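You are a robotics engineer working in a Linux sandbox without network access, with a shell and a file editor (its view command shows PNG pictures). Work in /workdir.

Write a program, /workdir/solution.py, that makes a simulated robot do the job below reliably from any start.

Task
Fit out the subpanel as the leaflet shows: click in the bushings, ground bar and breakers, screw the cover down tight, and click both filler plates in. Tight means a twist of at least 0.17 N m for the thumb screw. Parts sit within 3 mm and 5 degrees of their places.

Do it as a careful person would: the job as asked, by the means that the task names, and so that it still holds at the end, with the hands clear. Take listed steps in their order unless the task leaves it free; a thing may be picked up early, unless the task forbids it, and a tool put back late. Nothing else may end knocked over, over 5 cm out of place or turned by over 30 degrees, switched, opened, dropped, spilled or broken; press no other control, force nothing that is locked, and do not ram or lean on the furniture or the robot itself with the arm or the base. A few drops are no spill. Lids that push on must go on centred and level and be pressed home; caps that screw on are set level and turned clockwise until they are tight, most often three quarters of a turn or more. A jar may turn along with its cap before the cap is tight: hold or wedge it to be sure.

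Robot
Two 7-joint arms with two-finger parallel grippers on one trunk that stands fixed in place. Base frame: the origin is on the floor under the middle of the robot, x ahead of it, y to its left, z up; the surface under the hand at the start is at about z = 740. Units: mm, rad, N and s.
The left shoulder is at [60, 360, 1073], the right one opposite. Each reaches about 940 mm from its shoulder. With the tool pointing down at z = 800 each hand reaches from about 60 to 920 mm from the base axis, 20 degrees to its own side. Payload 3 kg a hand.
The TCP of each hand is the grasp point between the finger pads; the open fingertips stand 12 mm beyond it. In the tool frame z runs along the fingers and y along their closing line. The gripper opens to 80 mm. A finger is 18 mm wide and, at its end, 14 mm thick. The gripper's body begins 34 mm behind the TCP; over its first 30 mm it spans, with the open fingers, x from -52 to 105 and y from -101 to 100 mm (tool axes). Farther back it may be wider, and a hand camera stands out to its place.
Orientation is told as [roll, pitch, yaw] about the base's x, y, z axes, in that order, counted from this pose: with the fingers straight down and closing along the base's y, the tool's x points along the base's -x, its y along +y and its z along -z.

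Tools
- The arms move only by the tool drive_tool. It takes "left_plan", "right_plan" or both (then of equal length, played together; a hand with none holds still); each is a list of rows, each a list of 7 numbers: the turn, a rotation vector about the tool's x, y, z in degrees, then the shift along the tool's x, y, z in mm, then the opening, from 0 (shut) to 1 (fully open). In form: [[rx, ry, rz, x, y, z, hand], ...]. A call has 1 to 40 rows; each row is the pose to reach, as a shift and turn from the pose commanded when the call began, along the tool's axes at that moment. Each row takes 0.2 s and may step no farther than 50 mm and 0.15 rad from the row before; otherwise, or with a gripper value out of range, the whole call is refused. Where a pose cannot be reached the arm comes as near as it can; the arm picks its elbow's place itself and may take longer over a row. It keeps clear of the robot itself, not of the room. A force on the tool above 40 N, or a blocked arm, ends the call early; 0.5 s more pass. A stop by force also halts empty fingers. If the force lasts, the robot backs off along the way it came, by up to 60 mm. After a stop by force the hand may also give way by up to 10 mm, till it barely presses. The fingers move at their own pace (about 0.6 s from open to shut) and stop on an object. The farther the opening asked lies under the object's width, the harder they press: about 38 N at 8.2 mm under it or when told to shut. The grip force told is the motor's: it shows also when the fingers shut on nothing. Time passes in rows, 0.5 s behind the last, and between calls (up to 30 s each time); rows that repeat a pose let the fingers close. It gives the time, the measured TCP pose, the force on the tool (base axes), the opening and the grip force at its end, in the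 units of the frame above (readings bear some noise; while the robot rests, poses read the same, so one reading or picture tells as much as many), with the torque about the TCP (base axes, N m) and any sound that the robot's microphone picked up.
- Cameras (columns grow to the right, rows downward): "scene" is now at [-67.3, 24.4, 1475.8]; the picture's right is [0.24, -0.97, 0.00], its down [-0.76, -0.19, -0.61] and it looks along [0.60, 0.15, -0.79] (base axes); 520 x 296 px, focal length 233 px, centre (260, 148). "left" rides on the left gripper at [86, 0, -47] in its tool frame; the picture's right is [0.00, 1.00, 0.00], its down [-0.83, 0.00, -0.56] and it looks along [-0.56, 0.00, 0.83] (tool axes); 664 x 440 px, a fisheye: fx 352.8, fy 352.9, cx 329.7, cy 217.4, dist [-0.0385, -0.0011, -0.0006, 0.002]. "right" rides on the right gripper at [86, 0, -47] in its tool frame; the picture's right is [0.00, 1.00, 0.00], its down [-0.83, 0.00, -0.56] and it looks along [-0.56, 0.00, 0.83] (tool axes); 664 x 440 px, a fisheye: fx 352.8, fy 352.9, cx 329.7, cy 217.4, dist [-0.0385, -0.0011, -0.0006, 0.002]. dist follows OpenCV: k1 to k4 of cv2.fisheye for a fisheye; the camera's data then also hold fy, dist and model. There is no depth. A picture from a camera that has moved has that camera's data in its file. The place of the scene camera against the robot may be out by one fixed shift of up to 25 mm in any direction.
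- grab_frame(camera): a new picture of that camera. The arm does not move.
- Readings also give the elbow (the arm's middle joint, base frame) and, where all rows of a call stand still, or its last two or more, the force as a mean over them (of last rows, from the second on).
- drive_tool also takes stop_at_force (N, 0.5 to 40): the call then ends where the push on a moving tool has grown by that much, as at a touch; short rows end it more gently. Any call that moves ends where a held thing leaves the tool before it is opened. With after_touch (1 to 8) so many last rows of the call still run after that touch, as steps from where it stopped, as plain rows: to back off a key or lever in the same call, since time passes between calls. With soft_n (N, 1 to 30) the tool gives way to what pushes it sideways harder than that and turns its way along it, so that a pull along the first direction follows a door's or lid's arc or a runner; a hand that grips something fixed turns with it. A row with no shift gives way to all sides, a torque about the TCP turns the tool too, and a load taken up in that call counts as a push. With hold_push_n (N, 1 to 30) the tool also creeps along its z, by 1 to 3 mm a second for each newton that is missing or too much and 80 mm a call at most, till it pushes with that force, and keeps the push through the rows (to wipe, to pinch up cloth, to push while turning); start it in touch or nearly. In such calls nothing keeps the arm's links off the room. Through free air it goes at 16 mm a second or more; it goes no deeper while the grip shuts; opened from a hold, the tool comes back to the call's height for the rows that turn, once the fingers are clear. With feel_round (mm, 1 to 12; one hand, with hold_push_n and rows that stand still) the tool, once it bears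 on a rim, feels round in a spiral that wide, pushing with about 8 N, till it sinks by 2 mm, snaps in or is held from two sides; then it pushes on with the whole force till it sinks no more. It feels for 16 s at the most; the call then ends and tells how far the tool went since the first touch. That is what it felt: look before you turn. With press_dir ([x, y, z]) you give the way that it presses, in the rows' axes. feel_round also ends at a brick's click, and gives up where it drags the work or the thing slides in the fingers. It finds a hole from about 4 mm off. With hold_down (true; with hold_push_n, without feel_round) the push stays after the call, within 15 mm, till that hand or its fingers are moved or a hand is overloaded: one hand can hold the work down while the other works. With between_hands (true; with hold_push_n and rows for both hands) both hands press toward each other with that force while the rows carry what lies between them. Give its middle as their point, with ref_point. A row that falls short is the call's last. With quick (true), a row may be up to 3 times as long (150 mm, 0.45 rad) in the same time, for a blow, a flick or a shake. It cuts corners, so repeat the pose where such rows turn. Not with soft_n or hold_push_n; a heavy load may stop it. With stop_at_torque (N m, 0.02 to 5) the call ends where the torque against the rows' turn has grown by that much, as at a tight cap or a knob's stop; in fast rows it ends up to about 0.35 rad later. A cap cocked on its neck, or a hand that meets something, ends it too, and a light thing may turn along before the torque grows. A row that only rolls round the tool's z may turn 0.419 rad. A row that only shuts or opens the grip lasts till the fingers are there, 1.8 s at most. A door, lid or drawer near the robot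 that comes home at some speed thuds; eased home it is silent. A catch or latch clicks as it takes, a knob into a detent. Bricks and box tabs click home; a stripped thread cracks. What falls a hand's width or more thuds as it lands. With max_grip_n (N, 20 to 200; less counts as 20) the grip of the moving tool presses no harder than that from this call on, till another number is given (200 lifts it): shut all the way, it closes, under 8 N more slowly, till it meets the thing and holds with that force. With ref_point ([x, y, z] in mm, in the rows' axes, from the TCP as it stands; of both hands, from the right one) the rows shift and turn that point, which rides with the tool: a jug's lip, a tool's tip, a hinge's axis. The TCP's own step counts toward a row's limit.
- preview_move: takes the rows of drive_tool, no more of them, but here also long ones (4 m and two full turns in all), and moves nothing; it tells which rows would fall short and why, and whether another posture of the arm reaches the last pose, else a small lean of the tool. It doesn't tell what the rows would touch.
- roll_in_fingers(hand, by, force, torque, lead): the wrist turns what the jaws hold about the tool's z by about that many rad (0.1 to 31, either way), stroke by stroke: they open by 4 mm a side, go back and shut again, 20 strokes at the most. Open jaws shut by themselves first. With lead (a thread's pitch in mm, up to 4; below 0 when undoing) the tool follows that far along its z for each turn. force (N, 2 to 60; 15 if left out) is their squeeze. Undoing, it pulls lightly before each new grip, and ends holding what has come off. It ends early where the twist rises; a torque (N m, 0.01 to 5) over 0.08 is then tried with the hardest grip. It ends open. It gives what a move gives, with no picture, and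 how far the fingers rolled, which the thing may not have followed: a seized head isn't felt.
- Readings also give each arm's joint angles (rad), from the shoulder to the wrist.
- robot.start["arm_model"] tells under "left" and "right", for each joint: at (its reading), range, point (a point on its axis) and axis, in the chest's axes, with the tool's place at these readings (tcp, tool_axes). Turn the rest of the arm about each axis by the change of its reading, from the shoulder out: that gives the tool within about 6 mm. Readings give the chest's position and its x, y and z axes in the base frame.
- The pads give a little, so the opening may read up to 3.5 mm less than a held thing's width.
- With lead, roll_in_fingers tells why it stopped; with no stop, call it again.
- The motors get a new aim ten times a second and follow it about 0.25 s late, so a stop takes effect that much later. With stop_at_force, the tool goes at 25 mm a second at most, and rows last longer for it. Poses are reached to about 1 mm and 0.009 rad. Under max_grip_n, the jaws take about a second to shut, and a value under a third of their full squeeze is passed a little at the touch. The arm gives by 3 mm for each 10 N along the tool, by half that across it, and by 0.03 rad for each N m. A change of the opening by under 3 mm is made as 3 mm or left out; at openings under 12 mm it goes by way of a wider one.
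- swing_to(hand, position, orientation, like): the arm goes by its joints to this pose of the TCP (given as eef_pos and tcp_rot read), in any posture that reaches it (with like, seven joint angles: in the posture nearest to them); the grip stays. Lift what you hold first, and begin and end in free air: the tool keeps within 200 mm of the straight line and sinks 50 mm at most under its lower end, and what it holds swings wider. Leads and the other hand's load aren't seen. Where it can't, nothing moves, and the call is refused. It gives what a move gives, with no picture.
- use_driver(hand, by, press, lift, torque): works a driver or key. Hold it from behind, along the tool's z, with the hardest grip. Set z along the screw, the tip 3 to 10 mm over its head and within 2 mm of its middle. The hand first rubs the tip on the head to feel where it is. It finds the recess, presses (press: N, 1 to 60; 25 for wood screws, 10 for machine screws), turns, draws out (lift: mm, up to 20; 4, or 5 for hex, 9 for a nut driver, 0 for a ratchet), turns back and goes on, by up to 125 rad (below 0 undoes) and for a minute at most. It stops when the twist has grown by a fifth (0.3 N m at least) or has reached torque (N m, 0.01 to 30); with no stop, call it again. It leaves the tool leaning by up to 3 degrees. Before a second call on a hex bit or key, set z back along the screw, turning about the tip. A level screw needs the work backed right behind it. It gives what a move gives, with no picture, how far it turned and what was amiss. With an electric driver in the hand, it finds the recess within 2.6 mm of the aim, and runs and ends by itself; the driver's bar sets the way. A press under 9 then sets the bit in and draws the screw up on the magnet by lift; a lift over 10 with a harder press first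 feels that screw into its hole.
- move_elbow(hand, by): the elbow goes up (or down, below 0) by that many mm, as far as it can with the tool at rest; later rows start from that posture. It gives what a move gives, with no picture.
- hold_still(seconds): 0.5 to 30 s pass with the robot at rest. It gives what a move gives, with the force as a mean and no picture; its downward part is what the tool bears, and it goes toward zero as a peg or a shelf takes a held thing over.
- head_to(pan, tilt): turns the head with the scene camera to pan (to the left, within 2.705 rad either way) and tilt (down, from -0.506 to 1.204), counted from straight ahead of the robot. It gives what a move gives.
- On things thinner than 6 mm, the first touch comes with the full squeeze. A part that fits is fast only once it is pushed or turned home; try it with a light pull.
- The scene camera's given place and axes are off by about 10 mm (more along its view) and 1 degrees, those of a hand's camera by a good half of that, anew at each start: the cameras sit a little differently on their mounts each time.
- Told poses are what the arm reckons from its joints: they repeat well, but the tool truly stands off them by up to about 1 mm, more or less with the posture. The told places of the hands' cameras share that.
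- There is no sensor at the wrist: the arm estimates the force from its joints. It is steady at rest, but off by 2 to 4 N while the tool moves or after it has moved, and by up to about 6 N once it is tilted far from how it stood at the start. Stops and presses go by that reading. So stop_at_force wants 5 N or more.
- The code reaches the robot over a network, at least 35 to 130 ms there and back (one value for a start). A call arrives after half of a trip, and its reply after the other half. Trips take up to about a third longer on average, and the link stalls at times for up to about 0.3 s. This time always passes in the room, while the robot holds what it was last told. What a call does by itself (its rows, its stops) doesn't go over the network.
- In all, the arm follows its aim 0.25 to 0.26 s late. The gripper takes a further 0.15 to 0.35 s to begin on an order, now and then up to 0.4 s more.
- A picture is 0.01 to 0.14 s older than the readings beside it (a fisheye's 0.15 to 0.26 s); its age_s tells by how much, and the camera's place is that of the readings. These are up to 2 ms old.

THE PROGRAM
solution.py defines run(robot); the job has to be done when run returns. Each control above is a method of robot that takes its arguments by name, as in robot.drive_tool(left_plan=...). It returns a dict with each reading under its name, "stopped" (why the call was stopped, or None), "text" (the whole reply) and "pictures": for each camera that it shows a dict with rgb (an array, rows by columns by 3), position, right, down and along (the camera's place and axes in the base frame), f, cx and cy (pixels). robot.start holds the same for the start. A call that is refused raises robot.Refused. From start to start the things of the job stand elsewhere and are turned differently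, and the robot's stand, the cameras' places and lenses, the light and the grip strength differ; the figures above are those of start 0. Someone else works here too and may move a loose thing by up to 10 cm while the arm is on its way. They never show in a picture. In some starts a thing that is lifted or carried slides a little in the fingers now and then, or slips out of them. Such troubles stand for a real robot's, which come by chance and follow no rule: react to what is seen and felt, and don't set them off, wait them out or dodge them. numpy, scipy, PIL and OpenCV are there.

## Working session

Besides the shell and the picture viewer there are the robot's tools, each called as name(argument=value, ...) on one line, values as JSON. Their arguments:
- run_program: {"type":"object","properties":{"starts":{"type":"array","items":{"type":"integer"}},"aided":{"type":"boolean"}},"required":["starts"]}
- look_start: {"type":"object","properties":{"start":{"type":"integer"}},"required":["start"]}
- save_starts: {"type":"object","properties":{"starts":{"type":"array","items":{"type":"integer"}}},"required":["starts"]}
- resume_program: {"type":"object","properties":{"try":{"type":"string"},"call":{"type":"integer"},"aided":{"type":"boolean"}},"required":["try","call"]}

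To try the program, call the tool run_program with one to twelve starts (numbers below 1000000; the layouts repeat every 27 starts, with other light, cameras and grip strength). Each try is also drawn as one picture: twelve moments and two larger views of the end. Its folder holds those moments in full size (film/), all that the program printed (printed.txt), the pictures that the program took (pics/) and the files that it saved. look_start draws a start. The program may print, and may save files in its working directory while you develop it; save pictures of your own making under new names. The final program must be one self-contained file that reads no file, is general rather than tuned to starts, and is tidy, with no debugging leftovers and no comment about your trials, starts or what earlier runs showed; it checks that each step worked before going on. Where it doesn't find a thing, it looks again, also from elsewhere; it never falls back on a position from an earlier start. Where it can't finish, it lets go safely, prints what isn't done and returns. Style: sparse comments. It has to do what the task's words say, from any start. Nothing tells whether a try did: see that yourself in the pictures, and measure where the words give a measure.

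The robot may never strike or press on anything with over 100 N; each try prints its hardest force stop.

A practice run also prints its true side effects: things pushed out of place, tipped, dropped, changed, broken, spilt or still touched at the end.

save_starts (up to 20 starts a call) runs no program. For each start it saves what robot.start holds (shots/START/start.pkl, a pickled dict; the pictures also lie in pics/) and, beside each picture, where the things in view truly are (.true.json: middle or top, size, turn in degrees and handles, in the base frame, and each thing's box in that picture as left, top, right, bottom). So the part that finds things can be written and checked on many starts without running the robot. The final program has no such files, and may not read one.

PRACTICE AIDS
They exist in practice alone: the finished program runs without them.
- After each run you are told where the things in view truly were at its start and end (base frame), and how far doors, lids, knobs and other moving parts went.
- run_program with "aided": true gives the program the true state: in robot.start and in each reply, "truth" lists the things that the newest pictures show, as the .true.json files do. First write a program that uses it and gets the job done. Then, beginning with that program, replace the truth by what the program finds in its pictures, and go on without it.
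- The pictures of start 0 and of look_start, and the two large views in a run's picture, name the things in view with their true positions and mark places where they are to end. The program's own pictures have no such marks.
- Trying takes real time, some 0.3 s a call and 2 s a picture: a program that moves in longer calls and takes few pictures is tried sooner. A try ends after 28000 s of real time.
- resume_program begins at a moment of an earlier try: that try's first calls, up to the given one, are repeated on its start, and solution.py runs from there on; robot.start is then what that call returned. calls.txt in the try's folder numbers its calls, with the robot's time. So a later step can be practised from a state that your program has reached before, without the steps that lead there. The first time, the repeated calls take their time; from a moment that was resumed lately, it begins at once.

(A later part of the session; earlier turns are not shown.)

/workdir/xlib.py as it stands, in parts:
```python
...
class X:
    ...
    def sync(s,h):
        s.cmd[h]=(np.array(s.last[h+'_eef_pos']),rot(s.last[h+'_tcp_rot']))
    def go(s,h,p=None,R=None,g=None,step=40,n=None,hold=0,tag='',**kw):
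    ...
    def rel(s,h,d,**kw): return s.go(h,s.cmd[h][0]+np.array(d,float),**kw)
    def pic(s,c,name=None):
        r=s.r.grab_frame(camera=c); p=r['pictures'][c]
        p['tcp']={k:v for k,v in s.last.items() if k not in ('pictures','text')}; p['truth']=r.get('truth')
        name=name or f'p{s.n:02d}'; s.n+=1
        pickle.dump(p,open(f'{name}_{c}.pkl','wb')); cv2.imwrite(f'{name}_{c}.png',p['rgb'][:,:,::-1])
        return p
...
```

resume_program(try="runs/010_start0", call=129, aided=true)

```text
start 0: the program ran to its end; ended at 493 s after 88 calls; force stops 0; side effects: none; picture: runs/013_start0/film.png
truly, at the start (base frame, mm): panel cover middle [539.0, 694.0, 759.0], turned 22.0 degrees; cable bushing middle [748.0, 91.0, 751.0], turned 8.0 degrees; cable bushing middle [762.0, 145.0, 751.0], turned 167.0 degrees; cable bushing middle [686.0, -183.0, 751.0], turned 13.0 degrees; cable bushing middle [433.0, -74.0, 751.0], turned 151.0 degrees; ground bar middle [730.0, 415.0, 745.0], turned -106.0 degrees; fifty amp breaker middle [676.0, -119.0, 773.0], turned -89.0 degrees; thirty amp breaker middle [563.0, 73.0, 759.0], turned 25.0 degrees; twenty amp breaker middle [334.0, -27.0, 749.0], turned -174.0 degrees; ground fault breaker middle [605.0, -41.0, 749.0], turned 18.0 degrees; fifteen amp breaker middle [745.0, -13.0, 749.0], turned 87.0 degrees; twenty amp breaker middle [467.0, -238.0, 749.0], turned -43.0 degrees; ground fault breaker middle [517.0, -66.0, 749.0], turned -123.0 degrees; fifteen amp breaker middle [448.0, 53.0, 749.0], turned -20.0 degrees; thumb screw middle [589.0, -185.0, 755.0], turned -5.0 degrees; thumb screw middle [758.0, -232.0, 755.0], turned -165.0 degrees
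truly, at the end (base frame, mm): panel cover middle [590.0, 281.0, 820.0], turned -90.0 degrees; cable bushing middle [747.0, 95.0, 751.0], turned 32.0 degrees; cable bushing middle [661.0, 370.0, 756.0], turned 113.0 degrees; cable bushing middle [686.0, -183.0, 751.0], turned 13.0 degrees; cable bushing middle [433.0, -74.0, 751.0], turned 151.0 degrees; ground bar middle [730.0, 415.0, 745.0], turned -106.0 degrees; fifty amp breaker middle [590.0, 375.0, 799.0], turned -90.0 degrees; thirty amp breaker middle [563.0, 73.0, 759.0], turned 25.0 degrees; twenty amp breaker middle [334.0, -27.0, 749.0], turned -174.0 degrees; ground fault breaker middle [336.0, -201.0, 749.0], turned 17.0 degrees; fifteen amp breaker middle [745.0, -13.0, 749.0], turned 87.0 degrees; twenty amp breaker middle [467.0, -238.0, 749.0], turned -43.0 degrees; ground fault breaker middle [517.0, -66.0, 749.0], turned -123.0 degrees; fifteen amp breaker middle [448.0, 53.0, 749.0], turned -20.0 degrees; thumb screw middle [507.0, 423.0, 813.0], turned -100.0 degrees; thumb screw middle [758.0, -232.0, 755.0], turned -165.0 degrees
0.47 0.1 True 0.09 -0.05  []
0.47 0.15 True 0.16 -0.16  []
0.47 0.2 False 0.8 0.04  []
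0.47 0.25 False 0.8 -0.18  []
0.47 0.3 False 0.8 -0.03  []
0.47 0.4 False 0.8 -0.09  []
0.47 0.5 False 0.8 0.05  []
0.47 0.7 False 0.8 -0.08  []
0 0.1 True 0.0 -0.11 [-85.0] []
0 0.15 True 0.01 -0.07 [-87.0] []
0 0.2 True 0.0 -0.03 [-87.0] []
0 0.25 True 0.01 -0.13 [-88.0] []
0 0.3 True 0.01 -0.02 [-89.0] []
0 0.4 True 0.07 -0.17 [-92.0] []
0 0.5 True 0.39 -0.03 [-99.0] []
0 0.7 True 0.26 0.03 [-100.0] []
```

```bash
cd /workdir; cat > exp.py <<'E'
def run(robot):
    x=X(robot); D=np.radians; L='left'
    x.rep=lambda *a,**k:None
    if abs(robot.start['left_eef_pos'][0]-457.7)>1 or abs(robot.start['left_eef_pos'][1]-352.3)>1:
        t=time.time()
        for k in range(20): x.rel(L,[0,0,20*(-1)**k],hold=10)
        print('wall',t,time.time()); return
    def shot(p,r): x.go(L,p,r,hold=2); x.pic(L)
    x.go('right',[450,-400,1050],[0,0,0])
    x.go(L,[515,330,900],[0,0,-1.571])
    shot([515,320,825],[0,-0.3,-1.571]); shot([515,240,825],[0,-0.3,-1.571]); shot([515,280,815],[0,0.1,-1.571]); shot([540,280,830],[0,-0.3,-1.571])
    shot([590,380,830],[0,-0.4,-1.571]); shot([590,330,830],[0,0,-1.571])
    x.go(L,[590,300,900],[0,0,0]); shot([600,320,820],[0,0.3,0]); shot([600,240,820],[0,0.3,0])
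    x.go(L,[590,300,900],[0,0,-1.571]); x.go(L,[540,280,900],[0,0,-2.4]); shot([520,300,830],[0,-0.3,-2.4])
    x.go(L,[540,280,900],[0,0,0]);x.go(L,[540,280,900],[0,0,1.571]); shot([515,240,825],[0,-0.3,1.571]); shot([515,320,825],[0,-0.3,1.571])
    x.go(L,[540,280,950]);
    for p,r in (([500,280,950],[0,0,0]),([420,450,900],[0,0,0.3])):
      for like in (None,[-0.5,0.3,0.6,2.2,0,0.7,0.]):
        t=x.last['time']; r_=robot.swing_to(hand=L,position=p,orientation=r,**({'like':like} if like else {})); x.last=r_; x.sync(L)
        print('swing',r_['time']-t,r_['left_eef_pos'],r_['left_tcp_rot'],r_['left_joint angles'],r_['text'][-150:])
        for k in range(2):
            x.rel(L,[0,0,30*(-1)**k],n=3); print('   ',x.last['left_eef_pos'],x.last['left_joint angles'])
E
cat xlib.py exp.py > solution.py
```

```text
(no output)
```

run_program(starts=[0,1,2,3,4])

```text
start 0: the program ran to its end; ended at 61 s after 42 calls; force stops 0; side effects: none; picture: runs/014_start0/film.png
truly, at the start (base frame, mm): panel cover middle [539.0, 694.0, 759.0], turned 22.0 degrees; cable bushing middle [748.0, 91.0, 751.0], turned 8.0 degrees; cable bushing middle [762.0, 145.0, 751.0], turned 167.0 degrees; cable bushing middle [686.0, -183.0, 751.0], turned 13.0 degrees; cable bushing middle [433.0, -74.0, 751.0], turned 151.0 degrees; ground bar middle [730.0, 415.0, 745.0], turned -106.0 degrees; fifty amp breaker middle [676.0, -119.0, 773.0], turned -89.0 degrees; thirty amp breaker middle [563.0, 73.0, 759.0], turned 25.0 degrees; twenty amp breaker middle [334.0, -27.0, 749.0], turned -174.0 degrees; ground fault breaker middle [605.0, -41.0, 749.0], turned 18.0 degrees; fifteen amp breaker middle [745.0, -13.0, 749.0], turned 87.0 degrees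; twenty amp breaker middle [467.0, -238.0, 749.0], turned -43.0 degrees; ground fault breaker middle [517.0, -66.0, 749.0], turned -123.0 degrees; fifteen amp breaker middle [448.0, 53.0, 749.0], turned -20.0 degrees; thumb screw middle [589.0, -185.0, 755.0], turned -5.0 degrees; thumb screw middle [758.0, -232.0, 755.0], turned -165.0 degrees
truly, at the end (base frame, mm): panel cover middle [539.0, 694.0, 759.0], turned 22.0 degrees; cable bushing middle [748.0, 91.0, 751.0], turned 8.0 degrees; cable bushing middle [762.0, 145.0, 751.0], turned 167.0 degrees; cable bushing middle [686.0, -183.0, 751.0], turned 13.0 degrees; cable bushing middle [433.0, -74.0, 751.0], turned 151.0 degrees; fifty amp breaker middle [676.0, -119.0, 773.0], turned -89.0 degrees; thirty amp breaker middle [563.0, 73.0, 759.0], turned 25.0 degrees; twenty amp breaker middle [334.0, -27.0, 749.0], turned -174.0 degrees; ground fault breaker middle [605.0, -41.0, 749.0], turned 18.0 degrees; fifteen amp breaker middle [745.0, -13.0, 749.0], turned 87.0 degrees; twenty amp breaker middle [467.0, -238.0, 749.0], turned -43.0 degrees; ground fault breaker middle [517.0, -66.0, 749.0], turned -123.0 degrees; fifteen amp breaker middle [448.0, 53.0, 749.0], turned -20.0 degrees; thumb screw middle [589.0, -185.0, 755.0], turned -5.0 degrees; thumb screw middle [758.0, -232.0, 755.0], turned -165.0 degrees; thumb screw middle [852.0, -21.0, 755.0], turned -169.0 degrees
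swing 3.200000000000003 [499.9, 280.4, 950.0] [0.004, 0.002, -0.002] [0.49, -0.113, -0.314, 2.543, -0.058, 0.71, 0.222] 8.0, -405.1, 1389.0]
chest position: [0.2, 0.0, 1073.1]
chest axes: [[1.0, 0.0, 0.0], [0.0, 1.0, 0.0], [0.0, 0.0, 1.0]]
head pan, tilt: [0.246, 0.909]
    [499.8, 280.4, 979.8] [0.483, -0.176, -0.305, 2.519, -0.079, 0.796, 0.237]
    [499.8, 280.3, 950.1] [0.483, -0.113, -0.307, 2.545, -0.058, 0.71, 0.222]
swing 1.7000000000000028 [499.9, 280.3, 950.1] [0.004, 0.002, 0.0] [-0.099, -0.113, 0.283, 2.545, 0.044, 0.71, 0.15] 389.0]
chest position: [0.3, 0.3, 1073.1]
chest axes: [[1.0, 0.0, -0.0001], [0.0, 1.0, -0.0003], [0.0001, 0.0003, 1.0]]
head pan, tilt: [0.246, 0.909]
    [499.3, 279.7, 980.0] [-0.093, -0.176, 0.274, 2.519, 0.061, 0.796, 0.136]
    [500.3, 279.6, 949.8] [-0.096, -0.11, 0.279, 2.543, 0.042, 0.709, 0.15]
swing 1.3999999999999986 [420.0, 450.2, 899.7] [-0.002, -0.003, 0.297] [-0.293, -0.194, 0.051, 2.817, 0.024, 0.515, 0.033] 04.0, 1389.0]
chest position: [0.1, 0.0, 1073.1]
chest axes: [[1.0, 0.0002, 0.0], [-0.0002, 1.0, 0.0], [0.0, 0.0, 1.0]]
head pan, tilt: [0.246, 0.909]
    [420.2, 449.7, 930.2] [-0.29, -0.286, 0.049, 2.801, 0.024, 0.623, 0.033]
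    [420.1, 449.6, 900.2] [-0.29, -0.195, 0.051, 2.815, 0.021, 0.518, 0.037]
swing 2.200000000000003 [420.1, 449.6, 899.4] [-0.005, -0.005, 0.302] [-1.093, -0.298, 0.939, 2.798, 0.466, 0.567, -0.274] 8.0, -405.1, 1388.9]
chest position: [0.2, 0.0, 1073.1]
chest axes: [[1.0, 0.0, 0.0], [0.0, 1.0, 0.0], [0.0, 0.0, 1.0]]
head pan, tilt: [0.246, 0.909]
    [420.1, 449.7, 930.8] [-1.028, -0.41, 0.86, 2.779, 0.499, 0.696, -0.304]
    [420.0, 450.3, 899.9] [-1.079, -0.293, 0.92, 2.798, 0.452, 0.565, -0.265]

start 1: the program ran to its end; ended at 55 s after 20 calls; force stops 0; side effects: none; picture: runs/014_start1/film.png
truly, at the start (base frame, mm): panel cover middle [562.0, 331.0, 759.0], turned -170.0 degrees; cable bushing middle [661.0, -464.0, 751.0], turned -99.0 degrees; cable bushing middle [736.0, -123.0, 751.0], turned 106.0 degrees; cable bushing middle [866.0, -382.0, 751.0], turned -173.0 degrees; cable bushing middle [789.0, -487.0, 751.0], turned 92.0 degrees; ground bar middle [784.0, -59.0, 745.0], turned -96.0 degrees; fifty amp breaker middle [373.0, -351.0, 759.0], turned -78.0 degrees; thirty amp breaker middle [641.0, -373.0, 759.0], turned 87.0 degrees; twenty amp breaker middle [435.0, -211.0, 749.0], turned -54.0 degrees; ground fault breaker middle [715.0, 22.0, 773.0], turned -158.0 degrees; fifteen amp breaker middle [516.0, -359.0, 749.0], turned 58.0 degrees; twenty amp breaker middle [624.0, -296.0, 773.0], turned -79.0 degrees; ground fault breaker middle [535.0, -221.0, 749.0], turned -79.0 degrees; fifteen amp breaker middle [506.0, -548.0, 749.0], turned -92.0 degrees; thumb screw middle [608.0, -509.0, 755.0], turned 2.0 degrees; thumb screw middle [702.0, -255.0, 755.0], turned 139.0 degrees
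truly, at the end (base frame, mm): panel cover middle [562.0, 331.0, 759.0], turned -170.0 degrees; cable bushing middle [661.0, -464.0, 751.0], turned -99.0 degrees; cable bushing middle [736.0, -123.0, 751.0], turned 106.0 degrees; cable bushing middle [866.0, -382.0, 751.0], turned -173.0 degrees; cable bushing middle [789.0, -487.0, 751.0], turned 92.0 degrees; ground bar middle [784.0, -59.0, 745.0], turned -96.0 degrees; fifty amp breaker middle [373.0, -351.0, 759.0], turned -78.0 degrees; thirty amp breaker middle [641.0, -373.0, 759.0], turned 87.0 degrees; twenty amp breaker middle [435.0, -211.0, 749.0], turned -54.0 degrees; ground fault breaker middle [715.0, 22.0, 773.0], turned -158.0 degrees; fifteen amp breaker middle [516.0, -359.0, 749.0], turned 58.0 degrees; twenty amp breaker middle [624.0, -296.0, 773.0], turned -79.0 degrees; ground fault breaker middle [535.0, -221.0, 749.0], turned -79.0 degrees; fifteen amp breaker middle [506.0, -548.0, 749.0], turned -92.0 degrees; thumb screw middle [608.0, -509.0, 755.0], turned 2.0 degrees; thumb screw middle [702.0, -255.0, 755.0], turned 139.0 degrees
wall 1798507781.5894375 1798507806.7545624

start 2: the program ran to its end; ended at 56 s after 20 calls; force stops 0; side effects: none; picture: runs/014_start2/film.png
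truly, at the start (base frame, mm): panel cover middle [556.0, 416.0, 759.0], turned -170.0 degrees; cable bushing middle [806.0, -492.0, 751.0], turned -42.0 degrees; cable bushing middle [864.0, -310.0, 751.0], turned -44.0 degrees; cable bushing middle [799.0, -413.0, 751.0], turned -86.0 degrees; cable bushing middle [742.0, -480.0, 751.0], turned -91.0 degrees; ground bar middle [749.0, 173.0, 745.0], turned -56.0 degrees; fifty amp breaker middle [589.0, -450.0, 759.0], turned 114.0 degrees; thirty amp breaker middle [582.0, -254.0, 759.0], turned 28.0 degrees; twenty amp breaker middle [761.0, -232.0, 749.0], turned -171.0 degrees; ground fault breaker middle [754.0, -41.0, 749.0], turned -143.0 degrees; fifteen amp breaker middle [718.0, -386.0, 749.0], turned 13.0 degrees; twenty amp breaker middle [711.0, -272.0, 749.0], turned 63.0 degrees; ground fault breaker middle [393.0, -117.0, 749.0], turned -56.0 degrees; fifteen amp breaker middle [364.0, -353.0, 749.0], turned -9.0 degrees; thumb screw middle [736.0, -324.0, 755.0], turned 149.0 degrees; thumb screw middle [878.0, -392.0, 755.0], turned -170.0 degrees
truly, at the end (base frame, mm): panel cover middle [556.0, 416.0, 759.0], turned -170.0 degrees; cable bushing middle [806.0, -492.0, 751.0], turned -42.0 degrees; cable bushing middle [864.0, -310.0, 751.0], turned -44.0 degrees; cable bushing middle [799.0, -413.0, 751.0], turned -86.0 degrees; cable bushing middle [742.0, -480.0, 751.0], turned -91.0 degrees; ground bar middle [749.0, 173.0, 745.0], turned -56.0 degrees; fifty amp breaker middle [589.0, -450.0, 759.0], turned 114.0 degrees; thirty amp breaker middle [582.0, -254.0, 759.0], turned 28.0 degrees; twenty amp breaker middle [761.0, -232.0, 749.0], turned -171.0 degrees; ground fault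 breaker middle [754.0, -41.0, 749.0], turned -143.0 degrees; fifteen amp breaker middle [718.0, -386.0, 749.0], turned 13.0 degrees; twenty amp breaker middle [711.0, -272.0, 749.0], turned 63.0 degrees; ground fault breaker middle [393.0, -117.0, 749.0], turned -56.0 degrees; fifteen amp breaker middle [364.0, -353.0, 749.0], turned -9.0 degrees; thumb screw middle [736.0, -324.0, 755.0], turned 149.0 degrees; thumb screw middle [878.0, -392.0, 755.0], turned -170.0 degrees
wall 1798507783.0010056 1798507808.1495802

start 3: the program ran to its end; ended at 57 s after 20 calls; force stops 0; side effects: none; picture: runs/014_start3/film.png
truly, at the start (base frame, mm): panel cover middle [545.0, 476.0, 759.0], turned -144.0 degrees; cable bushing middle [734.0, -155.0, 751.0], turned -95.0 degrees; cable bushing middle [751.0, -459.0, 751.0], turned 20.0 degrees; cable bushing middle [790.0, -190.0, 751.0], turned 29.0 degrees; cable bushing middle [520.0, -454.0, 751.0], turned -140.0 degrees; ground bar middle [745.0, 141.0, 745.0], turned 161.0 degrees; fifty amp breaker middle [645.0, -437.0, 759.0], turned 99.0 degrees; thirty amp breaker middle [613.0, -150.0, 759.0], turned 112.0 degrees; twenty amp breaker middle [323.0, -123.0, 749.0], turned 53.0 degrees; ground fault breaker middle [758.0, 47.0, 749.0], turned 107.0 degrees; fifteen amp breaker middle [511.0, -229.0, 749.0], turned 176.0 degrees; twenty amp breaker middle [656.0, -334.0, 749.0], turned -15.0 degrees; ground fault breaker middle [426.0, -391.0, 749.0], turned -153.0 degrees; fifteen amp breaker middle [791.0, -368.0, 749.0], turned 174.0 degrees; thumb screw middle [787.0, -100.0, 755.0], turned 125.0 degrees; thumb screw middle [874.0, -368.0, 755.0], turned -85.0 degrees
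truly, at the end (base frame, mm): panel cover middle [545.0, 476.0, 759.0], turned -144.0 degrees; cable bushing middle [734.0, -155.0, 751.0], turned -95.0 degrees; cable bushing middle [751.0, -459.0, 751.0], turned 20.0 degrees; cable bushing middle [790.0, -190.0, 751.0], turned 29.0 degrees; cable bushing middle [520.0, -454.0, 751.0], turned -140.0 degrees; ground bar middle [745.0, 141.0, 745.0], turned 161.0 degrees; fifty amp breaker middle [645.0, -437.0, 759.0], turned 99.0 degrees; thirty amp breaker middle [613.0, -150.0, 759.0], turned 112.0 degrees; twenty amp breaker middle [323.0, -123.0, 749.0], turned 53.0 degrees; ground fault breaker middle [758.0, 47.0, 749.0], turned 107.0 degrees; fifteen amp breaker middle [511.0, -229.0, 749.0], turned 176.0 degrees; twenty amp breaker middle [656.0, -334.0, 749.0], turned -15.0 degrees; ground fault breaker middle [426.0, -391.0, 749.0], turned -153.0 degrees; fifteen amp breaker middle [791.0, -368.0, 749.0], turned 174.0 degrees; thumb screw middle [787.0, -100.0, 755.0], turned 125.0 degrees; thumb screw middle [874.0, -368.0, 755.0], turned -85.0 degrees
wall 1798507806.0334387 1798507830.7307549

start 4: the program ran to its end; ended at 56 s after 20 calls; force stops 0; side effects: none; picture: runs/014_start4/film.png
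truly, at the start (base frame, mm): panel cover middle [736.0, 412.0, 759.0], turned -175.0 degrees; cable bushing middle [739.0, 77.0, 751.0], turned -175.0 degrees; cable bushing middle [373.0, -101.0, 751.0], turned -113.0 degrees; cable bushing middle [763.0, -483.0, 751.0], turned 154.0 degrees; cable bushing middle [688.0, -227.0, 751.0], turned 141.0 degrees; ground bar middle [677.0, 246.0, 745.0], turned -11.0 degrees; fifty amp breaker middle [758.0, -9.0, 759.0], turned -20.0 degrees; thirty amp breaker middle [540.0, -336.0, 759.0], turned -162.0 degrees; twenty amp breaker middle [658.0, -398.0, 749.0], turned -173.0 degrees; ground fault breaker middle [751.0, -127.0, 749.0], turned 156.0 degrees; fifteen amp breaker middle [534.0, -178.0, 749.0], turned 23.0 degrees; twenty amp breaker middle [600.0, -220.0, 749.0], turned 114.0 degrees; ground fault breaker middle [442.0, -474.0, 749.0], turned -161.0 degrees; fifteen amp breaker middle [868.0, -236.0, 749.0], turned -26.0 degrees; thumb screw middle [789.0, 126.0, 755.0], turned 86.0 degrees; thumb screw middle [638.0, -306.0, 755.0], turned -61.0 degrees
truly, at the end (base frame, mm): panel cover middle [736.0, 412.0, 759.0], turned -175.0 degrees; cable bushing middle [739.0, 77.0, 751.0], turned -175.0 degrees; cable bushing middle [373.0, -101.0, 751.0], turned -113.0 degrees; cable bushing middle [763.0, -483.0, 751.0], turned 154.0 degrees; cable bushing middle [688.0, -227.0, 751.0], turned 141.0 degrees; ground bar middle [677.0, 246.0, 745.0], turned -11.0 degrees; fifty amp breaker middle [758.0, -9.0, 759.0], turned -20.0 degrees; thirty amp breaker middle [540.0, -336.0, 759.0], turned -162.0 degrees; twenty amp breaker middle [658.0, -398.0, 749.0], turned -173.0 degrees; ground fault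 breaker middle [751.0, -127.0, 749.0], turned 156.0 degrees; fifteen amp breaker middle [534.0, -178.0, 749.0], turned 23.0 degrees; twenty amp breaker middle [600.0, -220.0, 749.0], turned 114.0 degrees; ground fault breaker middle [442.0, -474.0, 749.0], turned -161.0 degrees; fifteen amp breaker middle [868.0, -236.0, 749.0], turned -26.0 degrees; thumb screw middle [789.0, 126.0, 755.0], turned 86.0 degrees; thumb screw middle [638.0, -306.0, 755.0], turned -61.0 degrees
wall 1798507783.374722 1798507807.2414644
```

```bash
cd /workdir; cat runs/01[4-9]*/printed.txt | cut -c1-250; P=$(ls -d runs/*_start0|tail -1); echo $P; cat > show2.py <<'E'
import cv2,sys,numpy as np
out,sc,cols,g=sys.argv[1],float(sys.argv[2]),int(sys.argv[3]),float(sys.argv[4])
ims=[]
for f in sys.argv[5:]:
    im=cv2.imread(f)[::-1,::-1]; im=(255*(im/255.)**g).astype(np.uint8)
    im=cv2.resize(im,None,fx=sc,fy=sc,interpolation=cv2.INTER_CUBIC); cv2.putText(im,f.split('/')[-1],(5,15),0,0.5,(0,255,255),1); ims.append(im)
while len(ims)%cols: ims.append(np.zeros_like(ims[0]))
cv2.imwrite(out,np.vstack([np.hstack(ims[i:i+cols]) for i in range(0,len(ims),cols)]))
E
python3 show2.py v/a.png 1.1 2 0.55 $P/p0[0148]_left.png
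```

```text
swing 3.200000000000003 [499.9, 280.4, 950.0] [0.004, 0.002, -0.002] [0.49, -0.113, -0.314, 2.543, -0.058, 0.71, 0.222] 8.0, -405.1, 1389.0]
chest position: [0.2, 0.0, 1073.1]
chest axes: [[1.0, 0.0, 0.0], [0.0, 1.0, 0.0], [0.0, 0.0, 1.0]]
head pan, tilt: [0.246, 0.909]
    [499.8, 280.4, 979.8] [0.483, -0.176, -0.305, 2.519, -0.079, 0.796, 0.237]
    [499.8, 280.3, 950.1] [0.483, -0.113, -0.307, 2.545, -0.058, 0.71, 0.222]
swing 1.7000000000000028 [499.9, 280.3, 950.1] [0.004, 0.002, 0.0] [-0.099, -0.113, 0.283, 2.545, 0.044, 0.71, 0.15] 389.0]
chest position: [0.3, 0.3, 1073.1]
chest axes: [[1.0, 0.0, -0.0001], [0.0, 1.0, -0.0003], [0.0001, 0.0003, 1.0]]
head pan, tilt: [0.246, 0.909]
    [499.3, 279.7, 980.0] [-0.093, -0.176, 0.274, 2.519, 0.061, 0.796, 0.136]
    [500.3, 279.6, 949.8] [-0.096, -0.11, 0.279, 2.543, 0.042, 0.709, 0.15]
swing 1.3999999999999986 [420.0, 450.2, 899.7] [-0.002, -0.003, 0.297] [-0.293, -0.194, 0.051, 2.817, 0.024, 0.515, 0.033] 04.0, 1389.0]
chest position: [0.1, 0.0, 1073.1]
chest axes: [[1.0, 0.0002, 0.0], [-0.0002, 1.0, 0.0], [0.0, 0.0, 1.0]]
head pan, tilt: [0.246, 0.909]
    [420.2, 449.7, 930.2] [-0.29, -0.286, 0.049, 2.801, 0.024, 0.623, 0.033]
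    [420.1, 449.6, 900.2] [-0.29, -0.195, 0.051, 2.815, 0.021, 0.518, 0.037]
swing 2.200000000000003 [420.1, 449.6, 899.4] [-0.005, -0.005, 0.302] [-1.093, -0.298, 0.939, 2.798, 0.466, 0.567, -0.274] 8.0, -405.1, 1388.9]
chest position: [0.2, 0.0, 1073.1]
chest axes: [[1.0, 0.0, 0.0], [0.0, 1.0, 0.0], [0.0, 0.0, 1.0]]
head pan, tilt: [0.246, 0.909]
    [420.1, 449.7, 930.8] [-1.028, -0.41, 0.86, 2.779, 0.499, 0.696, -0.304]
    [420.0, 450.3, 899.9] [-1.079, -0.293, 0.92, 2.798, 0.452, 0.565, -0.265]
wall 1798507781.5894375 1798507806.7545624
wall 1798507783.0010056 1798507808.1495802
wall 1798507806.0334387 1798507830.7307549
wall 1798507783.374722 1798507807.2414644
runs/014_start0
```

View /workdir/v/a.png

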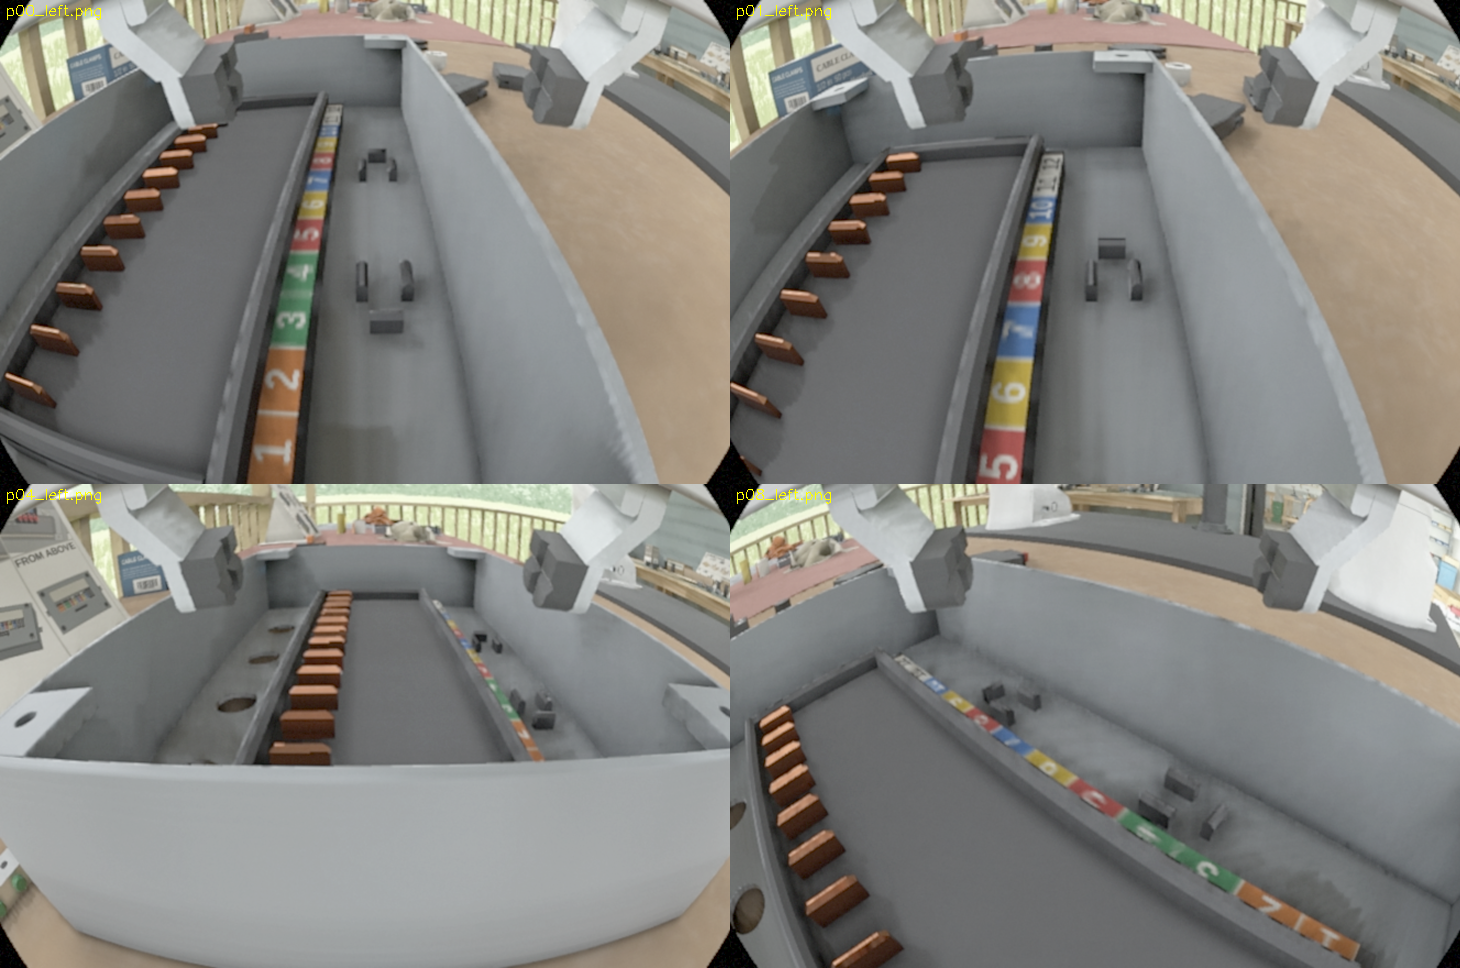

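```bash
cd /workdir; ls; ls runs; cat xlib.py; cat mv.py; cat tr.py; cat show2.py
```

```text
box0.pkl
cal0.pkl
cal0r.pkl
exp.py
mont.py
mv.py
pics
runs
shots
show.py
show2.py
solution.py
start0
t1.py
t10.py
t2.py
t3.py
t4.py
t5.py
t6.py
t7.py
t8.py
t9.py
tr.py
v
xlib.py
002_start1
004_start0
005_start0
006_start0
007_start0
008_start0
009_start0
010_start0
011_start0
012_start0
013_start0
014_start0
014_start1
014_start2
014_start3
014_start4
import numpy as np, time, pickle, cv2
from scipy.spatial.transform import Rotation as Rot
np.set_printoptions(precision=2,suppress=True,linewidth=160)
R0=np.diag([-1.,1,-1])
def rot(rpy): return Rot.from_euler('xyz',rpy).as_matrix()@R0
def rpy(R): return Rot.from_matrix(R@R0).as_euler('xyz')
def Rz(a): return Rot.from_euler('z',a).as_matrix()
def unit(v): v=np.array(v,float); return v/np.linalg.norm(v)
CAMP=np.array([86.,0,-47]); CAMR=np.array([[0,1,0],[-0.8272,0,-0.562],[-0.562,0,0.8272]]).T
class X:
    def __init__(s,robot):
        s.r=robot; st=robot.start
        if 'left_eef_pos' not in st: st=robot.hold_still(seconds=0.5)
        s.last=st
        s.cmd={h:(np.array(st[h+'_eef_pos']),rot(st[h+'_tcp_rot'])) for h in('left','right')}
        s.g={h:min(1,st[h+'_finger_gap']/80) if st[h+'_grip_force']<5 else 0 for h in('left','right')}
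        s.n=0
    def rep(s,h,r,tag=''):
        extra=[l for l in r['text'].split('\n') if not l.startswith(('time','left_','right_','chest','head','left joints','right joints'))]
        print(tag,h,'t',r['time'],'p',r[h+'_eef_pos'],'rpy',r[h+'_tcp_rot'],'F',r[h+'_wrist_force'],'T',r[h+'_wrist_torque'],'gap',r[h+'_finger_gap'],r[h+'_grip_force'],'|',[e[:150] for e in extra if not e.startswith('stops so')])
    def sync(s,h):
        s.cmd[h]=(np.array(s.last[h+'_eef_pos']),rot(s.last[h+'_tcp_rot']))
    def go(s,h,p=None,R=None,g=None,step=40,n=None,hold=0,tag='',**kw):
        p0,Ra=s.cmd[h]
        p=p0 if p is None else np.array(p,float)
        R=Ra if R is None else (rot(R) if np.ndim(R)==1 else R)
        if g is not None: s.g[h]=g
        rv=Rot.from_matrix(Ra.T@R).as_rotvec(); d=Ra.T@(p-p0)
        n=n or int(max(np.linalg.norm(d)/step,np.linalg.norm(rv)/0.13))+1
        rows=[[*np.degrees(rv*k/n),*(d*k/n),s.g[h]] for k in range(1,n+1)]
        rows+=[rows[-1]]*hold
        r=s.r.drive_tool(**{h+'_plan':rows},**kw)
        s.last=r; s.cmd[h]=(p,R); s.rep(h,r,tag)
        if r['stopped'] or 'hold_push_n' in kw or 'soft_n' in kw or np.linalg.norm(np.array(r[h+'_eef_pos'])-p)>15: s.sync(h)
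        return r
    def rel(s,h,d,**kw): return s.go(h,s.cmd[h][0]+np.array(d,float),**kw)
    def pic(s,c,name=None):
        r=s.r.grab_frame(camera=c); p=r['pictures'][c]
        p['tcp']={k:v for k,v in s.last.items() if k not in ('pictures','text')}; p['truth']=r.get('truth')
        name=name or f'p{s.n:02d}'; s.n+=1
        pickle.dump(p,open(f'{name}_{c}.pkl','wb')); cv2.imwrite(f'{name}_{c}.png',p['rgb'][:,:,::-1])
        return p
    def look(s,h,tgt,dist,az,el,roll=0,name=None):
        # camera looks at tgt along azimuth az, el below the horizon
        a=np.array([np.cos(el)*np.cos(az),np.cos(el)*np.sin(az),-np.sin(el)])
        r=np.array([-np.sin(az),np.cos(az),0]); d=np.cross(a,r)
        C=np.c_[r,d,a]@Rz(roll); R=C@CAMR.T; R=Rot.from_matrix(R).as_matrix()
        p=np.array(tgt)-a*dist-R@CAMP
        s.go(h,p,R); return s.pic(h,name)
import numpy as np, cv2, pickle, glob
from scipy.spatial.transform import Rotation as Rot
from scipy.optimize import least_squares
np.set_printoptions(precision=2,suppress=True,linewidth=160)
class V:
    def __init__(s,f):
        p=pickle.load(open(f,'rb')) if isinstance(f,str) else f
        s.p=p; s.rgb=p['rgb']; s.C0=np.array(p['position'],float)
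        s.R0=Rot.from_matrix(np.c_[p['right'],p['down'],p['along']]).as_matrix()
        s.f=np.array([p['f'],p['fy']]); s.c=np.array([p['cx'],p['cy']]); s.k=np.array(p['dist']); s.set(np.zeros(6))
    def set(s,m):
        s.R=s.R0@Rot.from_rotvec(m[:3]).as_matrix(); s.C=s.C0+s.R0@m[3:6]
    def pc(s,q):
        r=np.hypot(q[...,0],q[...,1])+1e-12; t=np.arctan2(r,q[...,2]); t2=t*t; k=s.k
        td=t*(1+t2*(k[0]+t2*(k[1]+t2*(k[2]+t2*k[3]))))
        return q[...,:2]*(td/r)[...,None]*s.f+s.c
    def proj(s,P): return s.pc((np.asarray(P,float)-s.C)@s.R)
    def rc(s,uv):
        d=(np.asarray(uv,float)-s.c)/s.f; td=np.hypot(d[...,0],d[...,1])+1e-12; t=td.copy(); k=s.k
        for _ in range(8):
            t2=t*t; t=td/(1+t2*(k[0]+t2*(k[1]+t2*(k[2]+t2*k[3]))))
        return np.concatenate([d*(np.sin(t)/td)[...,None],np.cos(t)[...,None]],-1)
    def ray(s,uv): return s.rc(uv)@s.R.T
    def onz(s,uv,z):
        d=s.ray(uv); return s.C+d*((z-s.C[2])/d[...,2])[...,None]
    def warp(s,O,U,W,n,m,interp=cv2.INTER_CUBIC):
        P=np.array(O)+np.arange(n)[None,:,None]*np.array(U)+np.arange(m)[:,None,None]*np.array(W)
        uv=s.proj(P).astype(np.float32); return cv2.remap(s.rgb,uv[...,0],uv[...,1],interp)
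def tri(vs,uvs):
    A=np.zeros((3,3));b=np.zeros(3)
    for v,uv in zip(vs,uvs):
        d=v.ray(uv);M=np.eye(3)-np.outer(d,d);A+=M;b+=M@v.C
    return np.linalg.solve(A,b)
def table_matches(vs,z,box,res=1.0,half=20,search=14,thr=0.6):
    x0,x1,y0,y1=box; n=int((x1-x0)/res); m=int((y1-y0)/res); G=[];M=[]
    for v in vs:
        im=v.warp([x0,y0,z],[res,0,0],[0,res,0],n,m).astype(np.float32)
        g=np.log(im.sum(2)+10); f=cv2.GaussianBlur(g,(0,0),1.2)-cv2.GaussianBlur(g,(0,0),6)
        s=cv2.GaussianBlur(im,(0,0),1.); t=((s[...,0]-s[...,2])/(s.sum(2)+1)>0.1)&(s.sum(2)>150)
        G.append(f);M.append(cv2.erode(t.astype(np.uint8),np.ones((2*half+15,)*2,np.uint8)))
    out=[]
    for i in range(len(vs)):
      for j in range(i+1,len(vs)):
        r=half+search
        for b in range(r,m-r,40):
          for a in range(r,n-r,40):
            if not(M[i][b,a] and M[j][b,a]): continue
            c=cv2.matchTemplate(G[j][b-r:b+r+1,a-r:a+r+1],G[i][b-half:b+half+1,a-half:a+half+1],cv2.TM_CCOEFF_NORMED)
            _,mx,_,(u,w)=cv2.minMaxLoc(c)
            if mx<thr or min(u,w)==0 or max(u,w)==2*search: continue
            du=0.5*(c[w,u-1]-c[w,u+1])/(c[w,u-1]-2*mx+c[w,u+1]);dw=0.5*(c[w-1,u]-c[w+1,u])/(c[w-1,u]-2*mx+c[w+1,u])
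            P=np.array([x0+a*res,y0+b*res,z]);Q=P+res*np.array([u+du-search,w+dw-search,0])
            out.append((i,j,*vs[i].proj(P),*vs[j].proj(Q),mx))
    return np.array(out)
def solve_table(vs,Mt,m0,z0,perview=False):
    I=Mt[:,0].astype(int);J=Mt[:,1].astype(int)
    def res(p):
        A=np.zeros((len(Mt),3));B=A.copy()
        for k,v in enumerate(vs):
            v.set(p[:6]+(p[7+6*k:13+6*k] if perview else 0))
            A[I==k]=v.onz(Mt[I==k,2:4],p[6]);B[J==k]=v.onz(Mt[J==k,4:6],p[6])
        r=(A-B)[:,:2].ravel()
        if perview: r=np.r_[r,(p[7:].reshape(-1,6)/[.001,.001,.001,.4,.4,.4]).ravel()*0.4]
        return r
    p=np.r_[m0,z0,np.zeros(6*len(vs) if perview else 0)]
    r=least_squares(res,p,loss='soft_l1',f_scale=0.5,x_scale='jac'); e=res(r.x)
    return r.x,e
def grid(im,u0,v0,res,su=1,sv=1,step=10,al=0.25):
    im=np.ascontiguousarray(im); H,W=im.shape[:2]; ov=im.copy()
    for k in range(-1500,1500,step):
        a=int(round((k-u0)/res*su)); b=int(round((k-v0)/res*sv)); c=(255,0,0) if k%(5*step)==0 else (0,200,255)
        cv2.line(ov,(a,0),(a,H),c,1); cv2.line(ov,(0,b),(W,b),c,1)
    im=cv2.addWeighted(im,1-al,ov,al,0)
    for k in range(-1500,1500,2*step):
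        a=int(round((k-u0)/res*su)); b=int(round((k-v0)/res*sv))
        cv2.putText(im,str(k),(a-10,12),0,0.38,(255,255,0),1); cv2.putText(im,str(k),(0,b+4),0,0.38,(255,255,0),1)
    return im
def gam(im,g=0.5): return (255*(im/255.)**g).astype(np.uint8)
def sweep(vs,xy,zs,half=8,res=0.5):
    out=[]
    for z in zs:
        n=int(2*half/res); A=np.array([v.warp([xy[0]-half,xy[1]-half,z],[res,0,0],[0,res,0],n,n).astype(float).ravel() for v in vs])
        A-=A.mean(1,keepdims=True);A/=np.linalg.norm(A,axis=1,keepdims=True)+1e-9
        C=A@A.T; out.append(np.median(C[np.triu_indices(len(vs),1)]))
    return zs[int(np.argmax(out))],round(max(out),2)
import json,sys,glob
def things(s):
    out={}
    for c in ['scene','left','right']:
        for t in json.load(open(f'shots/{s}/pics/000_{c}.true.json'))['things']:
            out[(t['name'],tuple(t['centre']))]=t
    return sorted(out.values(),key=lambda t:t['name'])
if __name__=='__main__':
  for s in sys.argv[1:]:
    print('--',s)
    for t in things(s):
        print(t['name'],t['centre'],t['size'],t['yaw'],t['tilt'],t['foot_top_z'],{k:v for k,v in t.items() if k not in('name','centre','size','yaw','tilt','foot_top_z','box')} or '')
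import cv2,sys,numpy as np
out,sc,cols,g=sys.argv[1],float(sys.argv[2]),int(sys.argv[3]),float(sys.argv[4])
ims=[]
for f in sys.argv[5:]:
    im=cv2.imread(f)[::-1,::-1]; im=(255*(im/255.)**g).astype(np.uint8)
    im=cv2.resize(im,None,fx=sc,fy=sc,interpolation=cv2.INTER_CUBIC); cv2.putText(im,f.split('/')[-1],(5,15),0,0.5,(0,255,255),1); ims.append(im)
while len(ims)%cols: ims.append(np.zeros_like(ims[0]))
cv2.imwrite(out,np.vstack([np.hstack(ims[i:i+cols]) for i in range(0,len(ims),cols)]))
```

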